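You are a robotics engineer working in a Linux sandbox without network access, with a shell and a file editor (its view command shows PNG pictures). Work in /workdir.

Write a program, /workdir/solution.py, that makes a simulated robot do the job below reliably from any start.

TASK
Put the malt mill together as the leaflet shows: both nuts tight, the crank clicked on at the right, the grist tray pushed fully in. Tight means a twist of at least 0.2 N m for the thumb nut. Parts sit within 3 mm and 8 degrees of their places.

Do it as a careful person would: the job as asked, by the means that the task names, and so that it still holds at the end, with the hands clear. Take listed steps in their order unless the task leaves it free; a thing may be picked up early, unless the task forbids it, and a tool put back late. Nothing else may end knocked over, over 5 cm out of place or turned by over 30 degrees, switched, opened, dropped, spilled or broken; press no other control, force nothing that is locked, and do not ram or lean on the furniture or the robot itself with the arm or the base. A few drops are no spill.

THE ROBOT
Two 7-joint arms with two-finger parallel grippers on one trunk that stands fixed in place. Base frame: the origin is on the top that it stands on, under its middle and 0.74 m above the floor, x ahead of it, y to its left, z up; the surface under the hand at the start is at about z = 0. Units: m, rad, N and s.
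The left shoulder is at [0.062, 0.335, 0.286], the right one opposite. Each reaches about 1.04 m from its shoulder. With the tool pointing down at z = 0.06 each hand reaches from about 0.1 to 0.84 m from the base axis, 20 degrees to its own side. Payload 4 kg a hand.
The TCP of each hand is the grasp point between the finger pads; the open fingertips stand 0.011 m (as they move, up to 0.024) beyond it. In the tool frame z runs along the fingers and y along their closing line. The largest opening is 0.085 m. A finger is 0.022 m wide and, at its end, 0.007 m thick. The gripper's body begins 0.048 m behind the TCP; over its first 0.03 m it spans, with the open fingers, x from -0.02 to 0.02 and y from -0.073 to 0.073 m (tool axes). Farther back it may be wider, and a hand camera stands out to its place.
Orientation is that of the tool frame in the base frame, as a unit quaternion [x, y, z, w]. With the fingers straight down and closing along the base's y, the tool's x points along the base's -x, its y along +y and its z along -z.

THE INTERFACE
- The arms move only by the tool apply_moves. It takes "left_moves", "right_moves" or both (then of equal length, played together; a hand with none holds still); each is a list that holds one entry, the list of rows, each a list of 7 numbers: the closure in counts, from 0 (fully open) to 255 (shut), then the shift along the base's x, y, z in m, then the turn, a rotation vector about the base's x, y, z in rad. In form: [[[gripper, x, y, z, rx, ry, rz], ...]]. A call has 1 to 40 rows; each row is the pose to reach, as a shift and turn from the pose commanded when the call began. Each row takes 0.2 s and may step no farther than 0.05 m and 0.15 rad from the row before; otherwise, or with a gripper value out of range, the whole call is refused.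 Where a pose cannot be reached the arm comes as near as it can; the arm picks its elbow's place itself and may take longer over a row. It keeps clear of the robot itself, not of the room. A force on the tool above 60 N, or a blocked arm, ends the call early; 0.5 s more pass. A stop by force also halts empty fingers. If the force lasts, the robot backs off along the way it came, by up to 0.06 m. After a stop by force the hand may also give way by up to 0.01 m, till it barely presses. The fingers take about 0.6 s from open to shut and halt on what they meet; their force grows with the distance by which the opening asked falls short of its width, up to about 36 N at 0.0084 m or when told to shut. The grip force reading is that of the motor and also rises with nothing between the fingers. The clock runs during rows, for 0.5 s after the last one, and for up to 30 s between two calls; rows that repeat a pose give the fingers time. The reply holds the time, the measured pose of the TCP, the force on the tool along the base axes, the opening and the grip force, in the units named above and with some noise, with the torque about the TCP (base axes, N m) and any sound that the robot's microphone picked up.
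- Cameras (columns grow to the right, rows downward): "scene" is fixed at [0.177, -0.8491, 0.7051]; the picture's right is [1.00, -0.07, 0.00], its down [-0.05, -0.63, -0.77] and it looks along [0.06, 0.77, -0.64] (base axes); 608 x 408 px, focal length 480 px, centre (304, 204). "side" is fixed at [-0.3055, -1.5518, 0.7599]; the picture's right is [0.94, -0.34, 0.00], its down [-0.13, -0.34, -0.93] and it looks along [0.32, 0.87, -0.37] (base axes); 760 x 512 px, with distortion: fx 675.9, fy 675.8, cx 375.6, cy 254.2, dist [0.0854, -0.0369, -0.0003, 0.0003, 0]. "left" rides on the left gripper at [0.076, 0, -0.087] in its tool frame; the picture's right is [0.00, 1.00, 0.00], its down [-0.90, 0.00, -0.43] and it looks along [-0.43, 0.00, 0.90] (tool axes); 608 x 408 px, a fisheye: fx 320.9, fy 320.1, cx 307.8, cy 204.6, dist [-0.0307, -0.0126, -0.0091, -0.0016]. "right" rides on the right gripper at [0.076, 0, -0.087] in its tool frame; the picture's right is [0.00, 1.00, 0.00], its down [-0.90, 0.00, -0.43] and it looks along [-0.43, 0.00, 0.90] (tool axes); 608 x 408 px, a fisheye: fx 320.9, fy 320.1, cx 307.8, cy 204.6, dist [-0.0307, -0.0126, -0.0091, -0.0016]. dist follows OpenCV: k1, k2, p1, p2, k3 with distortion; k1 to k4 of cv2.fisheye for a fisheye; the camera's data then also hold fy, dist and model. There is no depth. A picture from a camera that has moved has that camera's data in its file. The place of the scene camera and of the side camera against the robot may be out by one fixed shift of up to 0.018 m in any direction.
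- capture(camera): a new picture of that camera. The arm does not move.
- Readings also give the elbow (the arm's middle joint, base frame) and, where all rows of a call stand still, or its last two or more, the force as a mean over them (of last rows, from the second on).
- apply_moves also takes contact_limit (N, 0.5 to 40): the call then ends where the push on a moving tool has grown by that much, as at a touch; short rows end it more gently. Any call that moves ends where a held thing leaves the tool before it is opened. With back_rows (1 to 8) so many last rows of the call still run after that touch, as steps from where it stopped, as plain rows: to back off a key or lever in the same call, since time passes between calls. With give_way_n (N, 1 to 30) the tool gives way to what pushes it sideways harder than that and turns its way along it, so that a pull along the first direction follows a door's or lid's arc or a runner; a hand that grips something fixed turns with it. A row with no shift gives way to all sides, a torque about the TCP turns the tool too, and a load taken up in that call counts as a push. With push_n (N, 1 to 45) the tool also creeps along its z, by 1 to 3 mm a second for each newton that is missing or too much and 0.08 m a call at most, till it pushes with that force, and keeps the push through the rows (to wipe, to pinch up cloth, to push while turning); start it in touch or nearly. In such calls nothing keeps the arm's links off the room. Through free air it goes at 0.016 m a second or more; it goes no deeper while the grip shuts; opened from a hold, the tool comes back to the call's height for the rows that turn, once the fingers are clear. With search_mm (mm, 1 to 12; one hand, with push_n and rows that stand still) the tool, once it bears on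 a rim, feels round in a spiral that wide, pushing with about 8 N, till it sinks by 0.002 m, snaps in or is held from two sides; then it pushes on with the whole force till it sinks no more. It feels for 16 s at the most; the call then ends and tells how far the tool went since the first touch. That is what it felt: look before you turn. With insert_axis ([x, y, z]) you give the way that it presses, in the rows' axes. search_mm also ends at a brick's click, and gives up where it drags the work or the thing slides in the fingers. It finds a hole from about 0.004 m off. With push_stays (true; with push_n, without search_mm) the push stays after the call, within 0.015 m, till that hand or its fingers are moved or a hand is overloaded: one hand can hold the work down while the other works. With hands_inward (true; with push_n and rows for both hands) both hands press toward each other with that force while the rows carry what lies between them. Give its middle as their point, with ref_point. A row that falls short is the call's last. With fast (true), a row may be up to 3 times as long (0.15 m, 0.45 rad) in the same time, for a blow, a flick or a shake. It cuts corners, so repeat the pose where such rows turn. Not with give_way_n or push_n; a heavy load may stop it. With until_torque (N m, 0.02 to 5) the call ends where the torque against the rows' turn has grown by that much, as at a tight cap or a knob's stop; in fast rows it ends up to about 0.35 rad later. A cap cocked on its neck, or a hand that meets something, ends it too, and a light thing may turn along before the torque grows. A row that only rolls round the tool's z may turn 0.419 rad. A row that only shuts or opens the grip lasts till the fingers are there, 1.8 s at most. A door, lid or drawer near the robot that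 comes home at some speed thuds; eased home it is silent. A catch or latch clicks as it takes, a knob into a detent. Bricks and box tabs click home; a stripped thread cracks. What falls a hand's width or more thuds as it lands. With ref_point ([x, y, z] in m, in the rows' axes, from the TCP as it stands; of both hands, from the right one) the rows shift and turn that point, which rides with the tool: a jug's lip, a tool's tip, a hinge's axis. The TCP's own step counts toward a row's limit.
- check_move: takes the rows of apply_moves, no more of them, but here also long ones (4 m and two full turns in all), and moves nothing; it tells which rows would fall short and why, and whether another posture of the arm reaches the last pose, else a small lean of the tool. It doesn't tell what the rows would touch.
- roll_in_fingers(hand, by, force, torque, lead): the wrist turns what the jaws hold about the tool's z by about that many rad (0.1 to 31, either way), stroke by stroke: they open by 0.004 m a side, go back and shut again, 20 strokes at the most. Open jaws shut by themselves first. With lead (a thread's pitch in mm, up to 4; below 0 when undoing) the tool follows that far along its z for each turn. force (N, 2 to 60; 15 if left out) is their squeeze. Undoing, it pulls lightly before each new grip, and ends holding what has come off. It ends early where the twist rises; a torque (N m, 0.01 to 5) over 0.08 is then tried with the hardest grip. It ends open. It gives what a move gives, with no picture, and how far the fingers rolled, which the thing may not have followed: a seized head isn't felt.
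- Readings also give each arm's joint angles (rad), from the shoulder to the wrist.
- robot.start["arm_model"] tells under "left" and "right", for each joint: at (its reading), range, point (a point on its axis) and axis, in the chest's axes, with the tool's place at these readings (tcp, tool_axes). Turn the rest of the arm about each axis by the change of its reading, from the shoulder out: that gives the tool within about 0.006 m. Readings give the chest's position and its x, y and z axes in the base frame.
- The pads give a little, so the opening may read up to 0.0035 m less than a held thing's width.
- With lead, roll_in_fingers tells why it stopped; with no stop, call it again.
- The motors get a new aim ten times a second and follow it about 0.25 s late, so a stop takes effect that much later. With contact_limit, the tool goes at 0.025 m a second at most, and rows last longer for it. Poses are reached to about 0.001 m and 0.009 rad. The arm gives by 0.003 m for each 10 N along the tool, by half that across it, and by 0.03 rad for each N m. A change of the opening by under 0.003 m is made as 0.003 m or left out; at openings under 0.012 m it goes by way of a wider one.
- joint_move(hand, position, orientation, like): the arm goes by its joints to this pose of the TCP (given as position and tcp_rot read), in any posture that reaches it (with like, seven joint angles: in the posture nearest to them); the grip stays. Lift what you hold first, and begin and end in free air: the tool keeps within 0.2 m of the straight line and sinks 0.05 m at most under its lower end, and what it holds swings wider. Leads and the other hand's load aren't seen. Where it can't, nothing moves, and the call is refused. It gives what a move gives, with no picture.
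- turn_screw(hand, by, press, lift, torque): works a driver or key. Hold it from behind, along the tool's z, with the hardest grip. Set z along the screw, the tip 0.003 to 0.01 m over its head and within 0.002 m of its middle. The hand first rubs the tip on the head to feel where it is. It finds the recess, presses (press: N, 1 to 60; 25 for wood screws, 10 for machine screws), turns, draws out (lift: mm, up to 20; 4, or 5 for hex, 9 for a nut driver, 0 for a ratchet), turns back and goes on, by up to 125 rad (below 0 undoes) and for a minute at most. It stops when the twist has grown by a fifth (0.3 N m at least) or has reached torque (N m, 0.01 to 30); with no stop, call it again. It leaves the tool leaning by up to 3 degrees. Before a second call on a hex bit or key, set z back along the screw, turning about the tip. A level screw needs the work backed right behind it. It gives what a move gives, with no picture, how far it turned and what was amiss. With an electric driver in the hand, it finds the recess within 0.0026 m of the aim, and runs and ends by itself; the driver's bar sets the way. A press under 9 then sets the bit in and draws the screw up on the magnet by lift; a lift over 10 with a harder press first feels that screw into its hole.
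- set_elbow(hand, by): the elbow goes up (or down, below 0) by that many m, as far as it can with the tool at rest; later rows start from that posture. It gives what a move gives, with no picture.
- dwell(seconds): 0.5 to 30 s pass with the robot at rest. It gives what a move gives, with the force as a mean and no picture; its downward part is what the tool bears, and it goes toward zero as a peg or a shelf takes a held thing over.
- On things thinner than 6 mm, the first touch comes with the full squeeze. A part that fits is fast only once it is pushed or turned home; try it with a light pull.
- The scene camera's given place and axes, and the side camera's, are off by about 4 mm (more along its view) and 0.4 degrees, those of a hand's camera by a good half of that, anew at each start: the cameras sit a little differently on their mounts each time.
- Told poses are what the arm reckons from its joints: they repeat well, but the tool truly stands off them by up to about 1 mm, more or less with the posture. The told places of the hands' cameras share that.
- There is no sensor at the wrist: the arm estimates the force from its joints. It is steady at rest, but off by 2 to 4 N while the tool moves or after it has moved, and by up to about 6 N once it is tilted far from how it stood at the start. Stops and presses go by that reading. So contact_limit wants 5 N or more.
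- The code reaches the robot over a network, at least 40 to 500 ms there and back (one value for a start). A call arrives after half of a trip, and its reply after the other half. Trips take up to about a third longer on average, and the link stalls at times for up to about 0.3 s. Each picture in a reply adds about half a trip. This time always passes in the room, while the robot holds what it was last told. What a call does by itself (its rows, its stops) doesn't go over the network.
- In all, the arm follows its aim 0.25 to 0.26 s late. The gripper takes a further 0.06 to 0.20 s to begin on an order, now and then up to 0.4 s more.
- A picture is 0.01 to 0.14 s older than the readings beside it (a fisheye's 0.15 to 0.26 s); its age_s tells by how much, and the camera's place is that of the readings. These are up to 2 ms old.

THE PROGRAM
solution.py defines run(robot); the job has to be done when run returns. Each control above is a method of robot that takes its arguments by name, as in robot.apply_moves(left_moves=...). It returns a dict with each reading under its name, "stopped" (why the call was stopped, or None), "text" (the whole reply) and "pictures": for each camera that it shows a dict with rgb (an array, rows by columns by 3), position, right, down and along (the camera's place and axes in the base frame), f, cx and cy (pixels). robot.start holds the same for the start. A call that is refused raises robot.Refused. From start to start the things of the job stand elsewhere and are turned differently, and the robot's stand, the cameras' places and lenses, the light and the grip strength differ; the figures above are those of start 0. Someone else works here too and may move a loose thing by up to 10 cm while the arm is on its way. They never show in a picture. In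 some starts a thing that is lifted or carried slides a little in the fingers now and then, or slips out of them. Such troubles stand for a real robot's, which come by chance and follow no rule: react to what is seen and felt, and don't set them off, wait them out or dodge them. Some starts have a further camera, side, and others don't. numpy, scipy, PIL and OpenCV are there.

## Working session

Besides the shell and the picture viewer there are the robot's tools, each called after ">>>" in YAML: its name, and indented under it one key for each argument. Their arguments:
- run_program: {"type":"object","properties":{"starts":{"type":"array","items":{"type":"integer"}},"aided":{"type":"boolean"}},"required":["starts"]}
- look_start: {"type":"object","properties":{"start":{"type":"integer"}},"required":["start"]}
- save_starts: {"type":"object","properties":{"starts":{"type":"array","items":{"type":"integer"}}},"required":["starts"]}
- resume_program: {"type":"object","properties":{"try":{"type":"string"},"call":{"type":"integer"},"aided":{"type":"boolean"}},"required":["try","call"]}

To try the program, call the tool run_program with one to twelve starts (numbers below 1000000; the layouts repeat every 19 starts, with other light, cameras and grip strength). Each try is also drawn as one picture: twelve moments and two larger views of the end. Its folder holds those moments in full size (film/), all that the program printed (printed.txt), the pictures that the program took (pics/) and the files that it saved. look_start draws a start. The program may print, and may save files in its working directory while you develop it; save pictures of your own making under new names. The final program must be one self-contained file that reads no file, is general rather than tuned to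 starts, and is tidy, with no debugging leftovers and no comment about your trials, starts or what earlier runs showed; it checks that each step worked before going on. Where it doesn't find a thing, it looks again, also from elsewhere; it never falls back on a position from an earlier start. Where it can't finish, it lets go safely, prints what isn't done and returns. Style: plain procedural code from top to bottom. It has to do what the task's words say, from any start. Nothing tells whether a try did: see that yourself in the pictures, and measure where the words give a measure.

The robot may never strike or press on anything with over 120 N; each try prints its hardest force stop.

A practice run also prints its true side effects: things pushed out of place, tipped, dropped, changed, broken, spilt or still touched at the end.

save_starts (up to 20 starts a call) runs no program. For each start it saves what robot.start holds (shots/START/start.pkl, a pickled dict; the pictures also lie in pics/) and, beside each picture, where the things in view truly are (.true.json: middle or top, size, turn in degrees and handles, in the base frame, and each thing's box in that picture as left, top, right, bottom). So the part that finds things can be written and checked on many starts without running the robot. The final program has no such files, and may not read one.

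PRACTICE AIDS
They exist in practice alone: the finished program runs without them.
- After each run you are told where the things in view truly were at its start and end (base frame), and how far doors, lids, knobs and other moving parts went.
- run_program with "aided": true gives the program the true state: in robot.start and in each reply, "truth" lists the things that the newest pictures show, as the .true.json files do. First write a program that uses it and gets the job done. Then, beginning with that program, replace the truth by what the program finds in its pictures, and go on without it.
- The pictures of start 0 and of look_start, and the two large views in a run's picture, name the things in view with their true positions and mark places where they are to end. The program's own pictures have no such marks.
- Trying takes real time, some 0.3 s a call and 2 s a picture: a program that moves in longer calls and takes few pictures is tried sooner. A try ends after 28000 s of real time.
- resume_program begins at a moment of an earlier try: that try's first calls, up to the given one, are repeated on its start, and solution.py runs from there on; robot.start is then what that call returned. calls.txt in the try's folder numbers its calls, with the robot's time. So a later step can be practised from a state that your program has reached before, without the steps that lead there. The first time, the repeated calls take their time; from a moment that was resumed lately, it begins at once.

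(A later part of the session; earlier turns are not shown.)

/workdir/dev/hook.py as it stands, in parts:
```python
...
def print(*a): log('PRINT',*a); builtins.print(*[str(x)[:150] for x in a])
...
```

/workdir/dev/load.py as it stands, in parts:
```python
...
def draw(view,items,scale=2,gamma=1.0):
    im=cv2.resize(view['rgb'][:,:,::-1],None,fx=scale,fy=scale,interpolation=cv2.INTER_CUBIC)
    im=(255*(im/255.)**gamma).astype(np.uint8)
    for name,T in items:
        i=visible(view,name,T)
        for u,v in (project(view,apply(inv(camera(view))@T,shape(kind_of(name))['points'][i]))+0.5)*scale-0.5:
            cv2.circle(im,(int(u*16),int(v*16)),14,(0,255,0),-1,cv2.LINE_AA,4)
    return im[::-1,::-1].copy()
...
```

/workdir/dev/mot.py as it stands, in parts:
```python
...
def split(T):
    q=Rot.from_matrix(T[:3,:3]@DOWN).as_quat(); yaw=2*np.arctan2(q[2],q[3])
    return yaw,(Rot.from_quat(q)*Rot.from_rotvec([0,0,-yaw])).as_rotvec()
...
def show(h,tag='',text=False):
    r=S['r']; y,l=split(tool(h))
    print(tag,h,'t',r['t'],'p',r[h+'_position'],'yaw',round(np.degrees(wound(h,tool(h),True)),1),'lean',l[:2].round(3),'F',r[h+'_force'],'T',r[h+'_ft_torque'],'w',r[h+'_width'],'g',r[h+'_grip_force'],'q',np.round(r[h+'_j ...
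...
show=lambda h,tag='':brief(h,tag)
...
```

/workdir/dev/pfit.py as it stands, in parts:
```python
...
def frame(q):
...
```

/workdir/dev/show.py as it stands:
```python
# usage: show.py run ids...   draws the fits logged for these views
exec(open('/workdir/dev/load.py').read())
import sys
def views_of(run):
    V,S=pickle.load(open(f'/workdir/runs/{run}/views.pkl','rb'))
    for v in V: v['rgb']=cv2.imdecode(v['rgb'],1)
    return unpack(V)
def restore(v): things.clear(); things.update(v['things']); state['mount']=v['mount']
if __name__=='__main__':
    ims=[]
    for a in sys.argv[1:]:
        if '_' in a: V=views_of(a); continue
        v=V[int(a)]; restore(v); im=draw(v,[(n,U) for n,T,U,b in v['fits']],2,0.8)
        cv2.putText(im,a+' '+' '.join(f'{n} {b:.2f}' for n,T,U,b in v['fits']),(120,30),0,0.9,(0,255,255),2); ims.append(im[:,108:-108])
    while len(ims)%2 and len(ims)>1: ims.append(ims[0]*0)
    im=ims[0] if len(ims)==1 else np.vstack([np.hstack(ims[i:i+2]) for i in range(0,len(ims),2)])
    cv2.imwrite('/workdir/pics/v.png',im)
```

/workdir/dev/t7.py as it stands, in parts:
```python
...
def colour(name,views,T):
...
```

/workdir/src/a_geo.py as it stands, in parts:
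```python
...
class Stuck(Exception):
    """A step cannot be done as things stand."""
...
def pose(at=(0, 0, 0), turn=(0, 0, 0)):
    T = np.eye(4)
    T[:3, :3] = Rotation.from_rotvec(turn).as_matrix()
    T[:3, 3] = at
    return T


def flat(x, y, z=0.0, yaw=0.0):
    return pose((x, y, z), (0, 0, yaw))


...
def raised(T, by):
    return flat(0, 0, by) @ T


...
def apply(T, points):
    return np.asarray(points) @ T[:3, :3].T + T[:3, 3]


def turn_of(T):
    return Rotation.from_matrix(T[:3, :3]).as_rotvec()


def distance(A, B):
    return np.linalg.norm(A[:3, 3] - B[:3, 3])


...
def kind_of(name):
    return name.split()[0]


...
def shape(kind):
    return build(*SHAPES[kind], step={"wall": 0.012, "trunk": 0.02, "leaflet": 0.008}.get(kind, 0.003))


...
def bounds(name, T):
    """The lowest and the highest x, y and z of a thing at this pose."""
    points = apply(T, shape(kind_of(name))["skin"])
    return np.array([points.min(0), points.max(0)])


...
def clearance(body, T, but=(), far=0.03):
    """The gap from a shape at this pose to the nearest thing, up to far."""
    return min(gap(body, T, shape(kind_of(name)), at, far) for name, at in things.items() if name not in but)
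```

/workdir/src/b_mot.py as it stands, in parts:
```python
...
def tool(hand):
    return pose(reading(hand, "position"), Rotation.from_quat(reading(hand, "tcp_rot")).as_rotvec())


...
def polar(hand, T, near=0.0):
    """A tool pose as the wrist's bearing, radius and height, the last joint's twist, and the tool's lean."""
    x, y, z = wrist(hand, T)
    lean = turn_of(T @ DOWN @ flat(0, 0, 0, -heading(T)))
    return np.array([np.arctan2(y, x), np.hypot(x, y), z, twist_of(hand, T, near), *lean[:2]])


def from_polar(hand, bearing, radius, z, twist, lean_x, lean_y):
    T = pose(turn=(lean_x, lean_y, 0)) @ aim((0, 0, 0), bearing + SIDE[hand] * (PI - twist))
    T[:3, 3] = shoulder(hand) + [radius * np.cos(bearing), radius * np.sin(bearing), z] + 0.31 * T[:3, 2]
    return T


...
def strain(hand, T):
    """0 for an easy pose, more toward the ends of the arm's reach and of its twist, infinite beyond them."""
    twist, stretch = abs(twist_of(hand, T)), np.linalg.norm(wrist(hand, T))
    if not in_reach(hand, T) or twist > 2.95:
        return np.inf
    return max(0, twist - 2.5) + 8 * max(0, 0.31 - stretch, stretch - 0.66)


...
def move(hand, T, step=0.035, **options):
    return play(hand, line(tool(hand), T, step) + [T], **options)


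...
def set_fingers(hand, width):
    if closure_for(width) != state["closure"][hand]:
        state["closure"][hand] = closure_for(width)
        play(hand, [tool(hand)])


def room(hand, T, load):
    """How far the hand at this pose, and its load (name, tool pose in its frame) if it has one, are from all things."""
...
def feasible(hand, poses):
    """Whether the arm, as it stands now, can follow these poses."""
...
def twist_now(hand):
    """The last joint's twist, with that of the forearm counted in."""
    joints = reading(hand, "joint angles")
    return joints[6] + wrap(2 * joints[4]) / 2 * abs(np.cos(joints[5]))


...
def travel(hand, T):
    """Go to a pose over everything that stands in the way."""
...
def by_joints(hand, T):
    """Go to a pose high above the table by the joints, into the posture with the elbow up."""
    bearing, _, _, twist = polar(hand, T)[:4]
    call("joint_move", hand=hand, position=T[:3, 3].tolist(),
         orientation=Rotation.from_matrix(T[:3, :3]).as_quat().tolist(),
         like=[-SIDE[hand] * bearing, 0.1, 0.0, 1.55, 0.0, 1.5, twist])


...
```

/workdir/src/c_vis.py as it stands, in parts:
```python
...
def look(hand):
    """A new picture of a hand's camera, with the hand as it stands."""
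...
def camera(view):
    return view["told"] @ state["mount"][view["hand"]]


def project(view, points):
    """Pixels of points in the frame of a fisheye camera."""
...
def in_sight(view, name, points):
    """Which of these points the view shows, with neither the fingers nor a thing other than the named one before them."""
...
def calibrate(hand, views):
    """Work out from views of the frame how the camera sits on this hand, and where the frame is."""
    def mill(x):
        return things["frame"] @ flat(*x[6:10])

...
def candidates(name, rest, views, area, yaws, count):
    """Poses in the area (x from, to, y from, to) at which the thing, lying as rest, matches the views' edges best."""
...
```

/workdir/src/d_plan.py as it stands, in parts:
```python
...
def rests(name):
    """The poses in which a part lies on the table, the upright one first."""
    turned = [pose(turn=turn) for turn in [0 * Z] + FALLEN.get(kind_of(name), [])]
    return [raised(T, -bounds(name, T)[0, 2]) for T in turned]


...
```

```bash
cd /workdir; cat > src/e_find.py <<'E'


# ---------------------------------------------------------------- finding things

LYING = [4 * MM, 4 * MM, 0, 0, 0, 0.08]
ASKEW = [4 * MM, 4 * MM, 4 * MM, 0.08, 0.08, 0.08]
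PERIOD = {"nut": 0.1, "cap": PI, "hopper": PI, "guard": PI, "plate": PI, "rack": PI}
YELLOW = {"cap": True, "nut": True, "rack": True, "plate": False, "roller": False}
STANDS = {"roller": "cradle", "plate": "rack"}


def square(point, half):
    return point[0] - half, point[0] + half, point[1] - half, point[1] + half


def is_yellow(name, views, T):
    """Whether the top of a thing at this pose has the colour of brass, copper or wood."""
    points = apply(T, shape(kind_of(name))["points"])
    top = points[points[:, 2] > points[:, 2].max() - 3 * MM]
    top = 0.7 * top + 0.3 * top.mean(0)
    colours = []
    for view in views:
        pixels = project(view, apply(inv(camera(view)), top[in_sight(view, name, top)])).round().astype(int)
        colours += [view["rgb"][v, u] / 1.0 for u, v in pixels]
    return np.mean([red > 1.25 * blue + 10 for red, _, blue in colours] or 0) > 0.4


def plausible(name, views, T):
    """Whether a part at this pose would be clear of the table and of the other things, and has its colour."""
    kind = kind_of(name)
    return (bounds(name, T)[0, 2] > -3 * MM and clearance(shape(kind), T, (name, STANDS.get(kind), "trunk")) > -3 * MM
            and (kind not in YELLOW or YELLOW[kind] == is_yellow(name, views, T)))


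def search(name, views, area, rest, count=8):
    """The places in an area where the views may show a part that lies as rest, as (merit, pose)."""
    period = PERIOD.get(kind_of(name), 2 * PI) if abs(rest[2, 2]) > 0.99 else 2 * PI
    found = []
    for T, score in candidates(name, rest, views, area, np.arange(0, period, 0.1), count):
        T, backing = fit(name, views, T, LYING)
        found.append((score * backing, T))
    return found


def best_first(found):
    return sorted(found, key=lambda hit: -hit[0])


def overview(hand, shift=0.0):
    """Tool poses high over a hand's half of the table."""
    return [aim((x - shift, (y - shift) * SIDE[hand], 0.36), SIDE[hand] * PI / 2)
            for x, y in ((0.34, 0.34), (0.42, 0.15), (0.25, -0.03))]


def look_from(hand, choices):
    """One picture for each list of tool poses, from the first of them that the hand can get to."""
    use(hand)
    set_fingers(hand, OPEN)
    views = []
    for poses in choices:
        for T in poses:
            if strain(hand, T) < 0.5 and room(hand, T, None) > 0.02 and feasible(hand, arc(hand, tool(hand), T, twist_now(hand))):
                travel(hand, T)
                views.append(look(hand))
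                break
    return views


def look_round(point, away):
    """Pictures of a point from three sides and about that far away."""
    def facing(yaw, height, share):
        at = point + share * ([0.3, 0, point[2]] - point) + height * Z
        lean = np.cross(-Z, (point - at) / np.linalg.norm(point - at))
        return pose(at, lean) @ aim((0, 0, 0), yaw)

    hand = "left" if point[1] > 0 else "right"
    return look_from(hand, [[facing(SIDE[hand] * (yaw + aside), away + more, share) for share, more, aside
                             in product((0, 0.25, 0.5), (0, 0.06, 0.14), (0, 0.6, -0.6))] for yaw in (0.5, 2.3, 4.1)])


def find_mill(views):
    """Note where the frame and the leaflet behind it stand; returns whether the views show the frame."""
    fits = [fit("frame", views, T, LYING)
            for T, _ in candidates("frame", np.eye(4), views, (0.2, 0.5, -0.25, 0.25), (-0.1, 0, 0.1), 3)]
    T, backing = max(fits, key=lambda found: found[1])
    if backing < 0.3:
        return False
    things["frame"] = things["wall"] = T
    x, y = T[:2, 3]
    fits = [fit("leaflet", views, T, [0.02, 0.02, 0, 0, 0, 0.05], 14) for T, _ in candidates(
        "leaflet", np.eye(4), views, (x + 0.07, x + 0.18, y - 0.15, y + 0.15), np.linspace(-0.2, 0.2, 21), 12)]
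    things["leaflet"] = max(fits, key=lambda found: found[1])[0]
    return True


def find_parts(views):
    """Note where the parts lie as they were laid out, the roller on its cradle and the plate in its rack."""
    y = things["frame"][1, 3]
    for name in ("hopper", "tray", "guard", "roller", "crank", "rack", "cap 1", "cap 2", "nut 1", "nut 2", "plate"):
        area = square(things["rack"][:, 3], 0.01) if name == "plate" and "rack" in things else (0.04, 0.64, y - 0.42, y + 0.45)
        rest = raised(rests(name)[0], {"roller": 5.5 * MM, "plate": 4 * MM}.get(name, 0))
        for merit, T in best_first(search(name, views, area, rest)):
            if merit > 0.16 and name not in things and plausible(name, views, T):
                things[name] = T
        if name == "roller" and name in things:
            things["cradle"] = raised(things[name], -rest[2, 3])


def survey():
    """Find the mill and its parts, and learn how each hand's camera sits."""
    for hand in SIDE:
        bearing, radius, _, twist = polar(hand, tool(hand), twist_now(hand))[:4]
        move(hand, from_polar(hand, bearing, min(radius, 0.36), 0.42, twist, 0, 0))
    for shift in (0.0, 0.04, -0.04):
        high = {}
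        for hand in SIDE:
            use(hand)
            by_joints(hand, raised(overview(hand, shift)[0], 0.02))
            high[hand] = look_from(hand, [[T] for T in overview(hand, shift)])
        if find_mill(high["left"] + high["right"]):
            break
    else:
        raise Stuck("the mill's frame was not found")
    for hand in ("right", "left"):
        close = look_from(hand, [[things["frame"] @ flat(0, 0, 0, SIDE[hand] * yaw) @ aim((0.014, 0, z)) for z in (0.175, 0.2)]
                                 for yaw in (0, 2.1, 4.2)])
        calibrate(hand, high[hand][1:] + close)
    find_parts(high["left"] + high["right"])


def closely(name, views, near):
    """The backing and the pose that close views give for a part at about this pose, however it lies or leans."""
    low, high = bounds(name, near)
    found = []
    for rest in rests(name):
        rest = raised(rest, max(0, low[2]))
        rest[:2, 3] = -bounds(name, rest).mean(0)[:2]
        found += search(name, views, square((low + high) / 2, 0.02), rest, 2)
    fits = [fit(name, views, T, LYING) for _, T in best_first(found)[:4]]
    for T, _ in fits[:3]:
        for turn in (0 * Z, 0.22 * X, -0.22 * X, 0.22 * Y, -0.22 * Y):
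            middle = pose(bounds(name, T).mean(0))
            leaning = middle @ pose(turn=turn) @ inv(middle) @ T
            leaning = raised(leaning, bounds(name, T)[0, 2] - bounds(name, leaning)[0, 2])
            leaning, backing = fit(name, views, fit(name, views, leaning, ASKEW, 4)[0], ASKEW)
            fits.append((leaning, 0.9 * backing))
    return max([(backing, T) for T, backing in fits if plausible(name, views, T)] + [(0, None)], key=lambda hit: hit[0])


def suspects(name, views, area):
    """The likeliest few places of a part in an area of the table or on top of the mill."""
    found = [hit for rest in rests(name) for hit in search(name, views, area, rest, 5)]
    for rest, height in product(rests(name)[:2], (0.07, 0.1, 0.115, 0.175, 0.195)):
        found += [(0.7 * merit, T) for merit, T in search(name, views, square(things["frame"][:, 3], 0.07), raised(rest, height), 1)]
    places = []
    for merit, T in best_first(found):
        if (merit > 0.05 and all(np.abs(bounds(name, T) - bounds(name, other)).mean() > 0.015 for other in places)
                and plausible(name, views, T)):
            places.append(T)
    return places[:3]


def find_again(name):
    """Look for a part round its last place, then over the whole table."""
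    last = things.pop(name, None)
    for shift in ([] if last is None else [None]) + [0.0, 0.04, -0.04]:
        if shift is None:
            views, area = look_round(last[:3, 3] * [1, 1, 0], 0.28), square(last[:, 3], 0.2)
        else:
            views = [view for hand in SIDE for view in look_from(hand, [[T] for T in overview(hand, shift)])]
            area = 0.0, 0.7, -0.65, 0.65
        for near in suspects(name, views, area) if views else ():
            close = look_round(bounds(name, near).mean(0), 0.13)
            backing, T = closely(name, close, near) if close else (0, None)
            if backing > SURE.get(kind_of(name), 0.38):
                things[name] = T
                return
    raise Stuck("it was not found")
E
sed -i 's/^STANDS = .*/&\nSURE = {"roller": 0.25, "crank": 0.28, "guard": 0.3}/' src/e_find.py
cat > dev/t13.py <<'E'
# offline: first survey and wide search on the drop runs
exec(open('/workdir/dev/show.py').read().split("if __name__")[0])
import re,ast
run=sys.argv[1]; V=views_of(run); L=open(f'/workdir/runs/{run}/log.txt').read().split('\n')
restore(V[12]); old=dict(things); things.clear(); things['trunk']=np.eye(4)
t0=time.time(); m=state['mount']; state['mount']={h:np.eye(4) for h in SIDE}; find_mill(V[:6]); dl=distance(things['leaflet'],old['leaflet']); state['mount']=m; things['frame']=old['frame']; find_parts(V[:6])
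print(run,'survey',round(time.time()-t0),'leaf',round(dl/MM),[(n,round(min(distance(T,U) for k,U in things.items() if kind_of(k)==kind_of(n))/MM) if n in things else None) for n,T in old.items() if n not in things or min(distance(T,U) for k,U in things.items() if kind_of(k)==kind_of(n))>0.002])
for l in L:
    if l.startswith('LOCAL'):
        name,ids,x,y,tr=re.match(r'LOCAL (.*?) (\[.*?\]) (\S+) (\S+) (.*)',l).groups(); ids=eval(ids); tr=eval(tr)
        if not ids: continue
        restore(V[ids[0]]); views=[V[i] for i in ids]
        tr=[t for t in tr if all(np.linalg.norm(bounds(k,T).mean(0)-t[0])>0.01 for k,T in things.items() if kind_of(k)==kind_of(name))]
        t0=time.time(); S=suspects(name,views,square((tr[0][0][0]+.03,tr[0][0][1]-.04),0.2)); t1=time.time()
        out=[]
        for near in S:
            b,T=closely(name,views,near)
            d=min(np.linalg.norm(bounds(name,near if T is None else T).mean(0)-t[0]) for t in tr)
            out.append(f"[b{b:.2f} d{d/MM:.0f} "+('' if T is None else f"t{np.degrees(np.arccos(np.clip(T[2,2],-1,1))):.0f} z{bounds(name,T)[0,2]/MM:.0f}")+']')
        print('  ',name,'tilt',[t[2] for t in tr],'off',round(np.hypot(tr[0][0][0]-float(x),tr[0][0][1]-float(y))/MM),*out,f'{t1-t0:.0f}s {time.time()-t1:.0f}s',flush=True)
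E
nproc; for s in 52 53 54 55 56 58 48 39; do OMP_NUM_THREADS=1 OPENBLAS_NUM_THREADS=1 python3 dev/t13.py 021_start$s > /tmp/o$s.txt 2>&1 & done; wait; cat /tmp/o{52,53,54,55,56,58,48,39}.txt
```

```text
2
021_start52 survey 62 leaf 0 []
   roller tilt [90] off 91 [b0.35 d4 t2 z7] 5s 4s
   plate tilt [11] off 28 [b0.33 d243 t14 z-3] [b0.45 d1 t109 z1] [b0.21 d154 t0 z0] 10s 14s
   cap 1 tilt [4] off 36 [b0.65 d3 t5 z-3] [b0.24 d48 t90 z0] [b0.31 d119 t102 z81] 9s 13s
   cap 2 tilt [0, 4] off 12 [b0.68 d0 t0 z0] [b0.34 d88 t91 z54] 9s 8s
   nut 2 tilt [90] off 103 [b0.45 d144 t93 z-1] [b0.34 d7 t180 z0] [b0.33 d119 t95 z-2] 6s 8s
   hopper tilt [66] off 107 [b0.53 d15 t65 z-2] 19s 14s
   guard tilt [10] off 101 [b0.41 d4 t8 z0] [b0.13 d257 t144 z0] 14s 19s
   tray tilt [0] off 55 [b0.47 d3 t0 z0] [b0.38 d225 t90 z0] [b0.26 d186 t90 z0] 8s 11s
021_start53 survey 57 leaf 0 []
   roller tilt [90] off 87 [b0.38 d1 t0 z0] 7s 4s
   plate tilt [0] off 242 [b0.62 d1 t0 z0] [b0.48 d325 t90 z0] [b0.52 d111 t90 z0] 12s 13s
   cap 1 tilt [4] off 16 [b0.74 d2 t0 z0] [b0.28 d158 t6 z117] 9s 10s
   nut 1 tilt [0] off 124 [b0.75 d1 t0 z0] [b0.35 d131 t18 z-3] [b0.34 d105 t0 z0] 8s 12s
   nut 2 tilt [0, 0] off 41 [b0.79 d1 t0 z0] [b0.74 d1 t0 z0] [b0.38 d102 t90 z0] 5s 7s
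   hopper tilt [66] off 33 [b0.22 d33 t77 z1] [b0.00 d36 ] 19s 30s
   guard tilt [0] off 73 [b0.48 d1 t0 z0] 11s 9s
   tray tilt [0] off 83 [b0.52 d9 t0 z0] [b0.44 d257 t77 z9] [b0.35 d279 t90 z-0] 8s 11s
021_start54 survey 59 leaf 0 []
   roller tilt [90] off 78 [b0.32 d3 t2 z7] 5s 3s
   plate tilt [0] off 21 [b0.49 d3 t0 z0] [b0.34 d185 t0 z0] [b0.41 d196 t90 z100] 11s 13s
   cap 1 tilt [0] off 118 [b0.64 d1 t0 z0] [b0.29 d175 t25 z112] 8s 9s
   cap 2 tilt [180, 0] off 29 [b0.61 d1 t0 z0] [b0.65 d1 t0 z0] [b0.39 d154 t90 z115] 8s 10s
   hopper tilt [66] off 103 [b0.46 d18 t66 z-1] [b0.51 d18 t66 z0] 27s 35s
   guard tilt [0] off 74 [b0.44 d2 t0 z0] [b0.19 d157 t0 z0] [b0.24 d158 t128 z32] 13s 24s
   tray tilt [0] off 159 [b0.55 d9 t0 z0] [b0.31 d192 t81 z1] [b0.31 d247 t107 z1] 6s 6s
021_start55 survey 61 leaf 1 []
   roller tilt [90] off 448 5s 0s
   cap 1 tilt [180] off 147 [b0.34 d3 t90 z0] [b0.00 d157 ] [b0.31 d182 t90 z0] 9s 12s
   cap 2 tilt [0, 180] off 67 [b0.76 d1 t0 z0] [b0.47 d4 t80 z-1] [b0.35 d173 t87 z97] 8s 11s
   hopper tilt [0] off 95 [b0.67 d0 t0 z0] [b0.37 d59 t83 z54] 29s 32s
   guard tilt [0] off 66 [b0.48 d1 t0 z0] 12s 13s
   crank tilt [90] off 49 [b0.54 d6 t180 z0] [b0.39 d356 t169 z103] [b0.41 d375 t170 z69] 10s 9s
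021_start56 survey 57 leaf 0 []
   roller tilt [90] off 197 [b0.39 d1 t0 z0] 7s 4s
   plate tilt [90] off 50 [b0.72 d4 t90 z0] [b0.37 d139 t97 z-2] [b0.22 d121 t102 z-1] 11s 14s
   cap 1 tilt [0] off 30 [b0.24 d67 t75 z13] [b0.33 d105 t107 z72] 9s 9s
   hopper tilt [66] off 150 [b0.51 d15 t67 z-2] [b0.51 d15 t67 z-2] [b0.16 d75 t0 z0] 24s 43s
   tray tilt [0] off 49 [b0.54 d6 t0 z0] [b0.39 d279 t0 z0] [b0.37 d268 t76 z2] 11s 17s
021_start58 survey 56 leaf 19 [('leaflet', 19), ('plate', None)]
   plate tilt [90] off 204 [b0.20 d220 t92 z60] [b0.27 d251 t7 z184] 10s 10s
   cap 1 tilt [90] off 82 [b0.59 d1 t90 z0] [b0.30 d297 t89 z190] 9s 6s
   nut 2 tilt [166] off 112 [b0.42 d4 t0 z0] [b0.34 d167 t88 z1] [b0.32 d165 t82 z2] 9s 11s
   hopper tilt [66] off 123 [b0.16 d22 t0 z0] 26s 16s
   guard tilt [0] off 32 [b0.43 d1 t0 z0] [b0.30 d14 t0 z0] [b0.13 d246 t8 z19] 13s 37s
021_start48 survey 57 leaf 1 [('plate', None)]
   roller tilt [90] off 80 [b0.35 d3 t14 z3] 5s 3s
   plate tilt [90] off 77 [b0.69 d6 t90 z0] [b0.29 d168 t90 z-0] [b0.21 d130 t0 z0] 12s 15s
   cap 2 tilt [0, 0] off 330 [b0.24 d86 t93 z54] 8s 5s
   hopper tilt [66] off 95 [b0.50 d17 t66 z0] [b0.19 d198 t78 z0] [b0.16 d108 t66 z0] 24s 48s
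   guard tilt [144] off 91 [b0.40 d12 t144 z0] [b0.25 d113 t9 z16] 14s 17s
   tray tilt [16] off 44 [b0.22 d295 t90 z0] [b0.25 d133 t96 z19] 10s 8s
021_start39 survey 64 leaf 30 [('leaflet', 30)]
   roller tilt [90] off 113 [b0.40 d3 t0 z0] [b0.26 d25 t14 z2] 6s 6s
   plate tilt [90] off 89 [b0.77 d2 t90 z0] [b0.46 d136 t91 z-2] [b0.25 d204 t90 z84] 11s 13s
   cap 1 tilt [180] off 126 [b0.68 d1 t0 z0] [b0.37 d354 t103 z196] [b0.32 d253 t12 z116] 9s 11s
   nut 2 tilt [0] off 155 [b0.68 d1 t0 z0] [b0.33 d262 t74 z3] [b0.33 d259 t11 z-3] 10s 10s
   hopper tilt [66] off 91 [b0.18 d26 t17 z1] 27s 17s
   guard tilt [0] off 34 [b0.50 d1 t0 z0] [b0.18 d162 t122 z3] [b0.27 d265 t138 z72] 14s 25s
   tray tilt [3] off 81 [b0.53 d12 t3 z-2] [b0.40 d214 t0 z0] [b0.37 d262 t0 z0] 6s 7s
```

```bash
cd /workdir; cat > dev/t14.py <<'E'
exec(open('/workdir/dev/show.py').read().split("if __name__")[0])
import re
ims=[]
for s,want in [(53,'hopper'),(58,'hopper'),(39,'hopper'),(48,'tray'),(55,'cap 1'),(58,'plate'),(52,'plate'),(56,'cap 1')]:
    run=f'021_start{s}'; V=views_of(run)
    for l in open(f'/workdir/runs/{run}/log.txt'):
        if l.startswith('LOCAL '+want):
            name,ids,x,y,tr=re.match(r'LOCAL (.*?) (\[.*?\]) (\S+) (\S+) (.*)',l).groups(); ids=eval(ids); c=np.array(eval(tr)[-1][0])
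            for i in ids[:3:2]:
                v=V[i]; restore(v); u,w=project(v,apply(inv(camera(v)),c)).round().astype(int)
                im=cv2.copyMakeBorder(v['rgb'],400,400,400,400,0)[w+310:w+490,u+310:u+490,::-1]
                ims.append(cv2.resize(im,None,fx=1.6,fy=1.6,interpolation=cv2.INTER_CUBIC))
cv2.imwrite('pics/v.png',np.vstack([np.hstack(ims[i:i+4]) for i in range(0,16,4)]))
E
python3 dev/t14.py
```

```text
(no output)
```

View /workdir/pics/v.png

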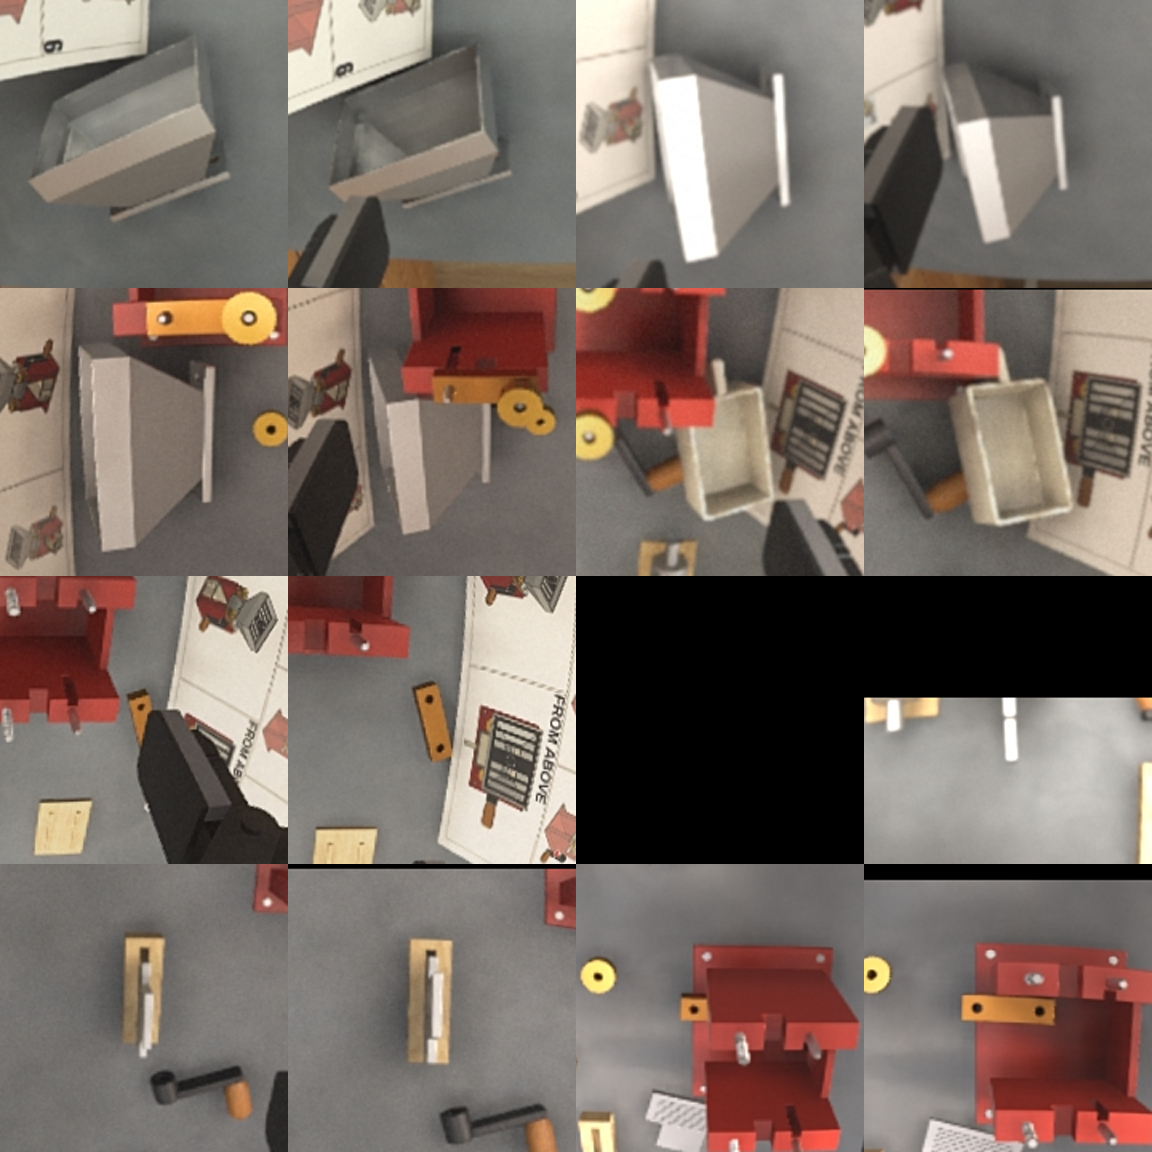

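```bash
cd /workdir; cat > dev/t15.py <<'E'
exec(open('/workdir/dev/show.py').read().split("if __name__")[0])
TR={52:(626,52,-92),53:(587,105,-94),54:(591,-118,-87),55:(612,-43,-90),56:(571,-103,-91),58:(602,117,-96),48:(563,-44,-95),39:(602,117,-96)}
ims=[]
for s,(x,y,a) in TR.items():
    V=views_of(f'021_start{s}'); restore(V[12]); old=dict(things); L=flat(x*MM,y*MM,0,np.radians(a+90))@flat(-0.0965,0)
    e=inv(L)@old['leaflet']; 
    T,b=fit('leaflet',V[:12],old['leaflet'],[0.02,0.02,0,0,0,0.05],14); e2=inv(L)@T
    T3,b3=fit('leaflet',V[:12],L,[0.002,0.002,0,0,0,0.01],0); e3=inv(L)@T3
    print(s,(e[:2,3]/MM).round(),np.degrees(turn_of(e)[2]).round(1),'|',(e2[:2,3]/MM).round(),round(b,2),'|',(e3[:2,3]/MM).round(),round(b3,2),end=' ')
    things.pop('plate'); rest=raised(rests('plate')[0],4*MM)
    print([(round(m,2),round(distance(T,old['plate'])/MM),plausible('plate',V[:6],T)) for m,T in best_first(search('plate',V[:6],square(things['rack'][:,3],0.01),rest))[:2]])
    if s in(58,53): ims+=[draw(V[i],[('leaflet',L)],1) for i in (1,4)]
cv2.imwrite('pics/v.png',np.vstack([np.hstack(ims[:2]),np.hstack(ims[2:])]))
E
python3 dev/t15.py
```

```text
52 [ 4. -1.] -0.4 | [ 3. -3.] 0.41 | [3. 0.] 0.43 [(np.float32(0.2), 0, np.True_), (np.float32(-0.0), 10, np.False_)]
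53 [-25.   1.] 0.4 | [-14.  -0.] 0.22 | [3. 0.] 0.4 [(np.float32(0.2), 0, np.True_), (np.float32(-0.0), 11, np.False_)]
54 [ 1. -3.] -0.1 | [ 2. -4.] 0.4 | [ 2. -3.] 0.4 [(np.float32(0.17), 0, np.True_), (np.float32(-0.0), 13, np.False_)]
55 [1. 2.] -0.5 | [3. 1.] 0.46 | [3. 1.] 0.46 [(np.float32(0.18), 0, np.True_), (np.float32(-0.0), 12, np.False_)]
56 [-2.  0.] -0.9 | [ 2. -3.] 0.4 | [2. 2.] 0.44 [(np.float32(0.16), 0, np.True_), (np.float32(-0.0), 11, np.True_)]
58 [-18.  -1.] 0.3 | [-1.  1.] 0.29 | [ 1. -0.] 0.35 [(np.float32(0.15), 0, np.True_), (np.float32(-0.0), 11, np.False_)]
48 [-14.  -0.] -0.1 | [ 2. -0.] 0.35 | [ 2. -0.] 0.35 [(np.float32(0.13), 0, np.True_), (np.float32(-0.0), 11, np.True_)]
39 [-26.   7.] 1.8 | [-22.   5.] 0.18 | [ 2. -0.] 0.39 [(np.float32(0.19), 0, np.True_), (np.float32(-0.0), 12, np.False_)]
```

View /workdir/pics/v.png

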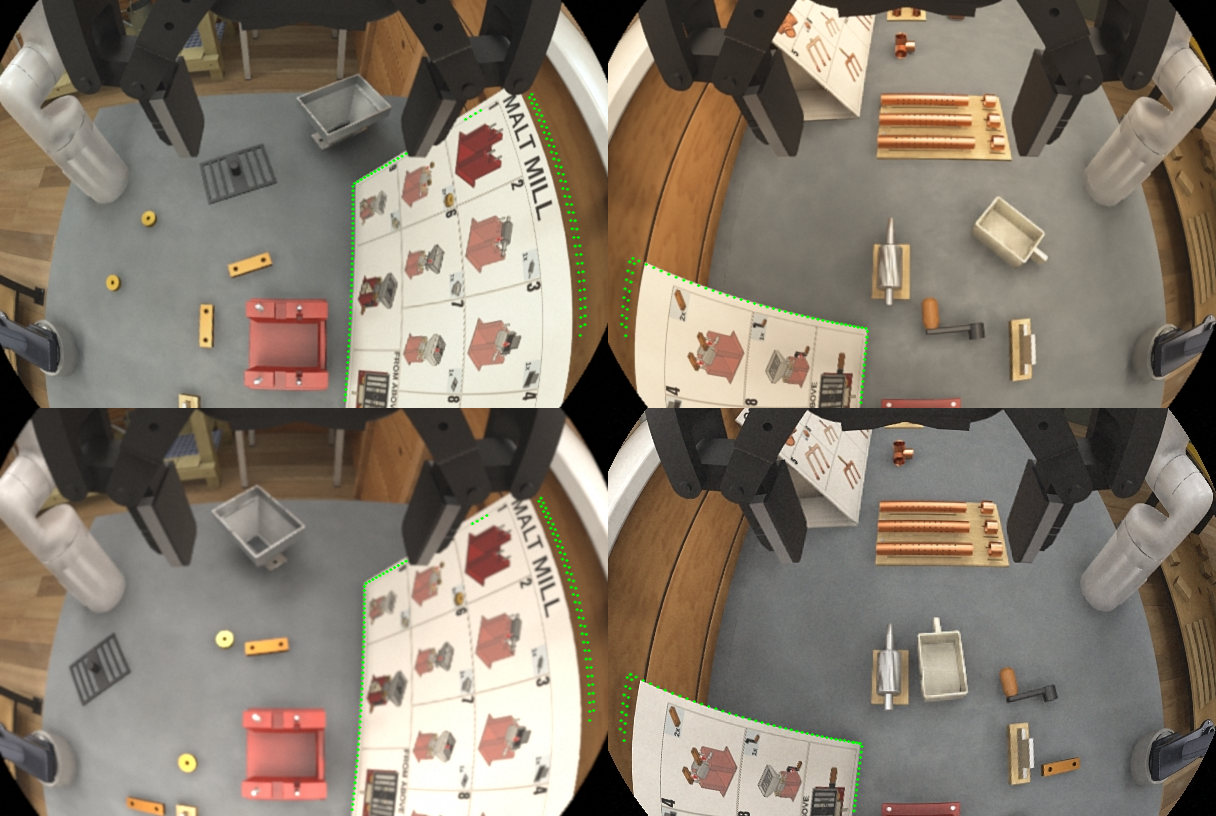

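```bash
cd /workdir; cat > dev/t15.py <<'E'
exec(open('/workdir/dev/show.py').read().split("if __name__")[0])
TR={52:(626,52,-92),53:(587,105,-94),54:(591,-118,-87),58:(602,117,-96)}
VV={s:views_of(f'021_start{s}')[:13] for s in TR}
for h,xx in [(265,167),(260,164),(257,162),(254,160),(251,158),(265,158),(262,160)]:
    SHAPES['leaflet']=([np.vstack([box(0,193,-210,210,0,0),box(xx,xx,-210,210,h,h)])],[]); shape.cache_clear(); out=[]
    for s,(x,y,a) in TR.items():
        V=VV[s]; restore(V[12]); L=flat(x*MM,y*MM,0,np.radians(a+90))@flat(-0.0965,0)
        T3,b3=fit('leaflet',V[:12],L,[0.002,0.002,0,0,0,0.01],0); out.append((round(b3,2),round((inv(L)@T3)[0,3]/MM)))
    print(h,xx,out)
E
python3 dev/t15.py
```

```text
265 167 [(0.44, 3), (0.43, 3), (0.42, 2), (0.37, 1)]
260 164 [(0.45, 3), (0.44, 3), (0.44, 2), (0.38, 1)]
257 162 [(0.46, 3), (0.45, 3), (0.44, 2), (0.39, 1)]
254 160 [(0.44, 3), (0.43, 3), (0.42, 2), (0.37, 2)]
251 158 [(0.45, 3), (0.43, 3), (0.42, 2), (0.37, 1)]
265 158 [(0.42, 2), (0.43, 3), (0.4, 2), (0.38, 1)]
262 160 [(0.44, 3), (0.44, 3), (0.4, 2), (0.38, 1)]
```

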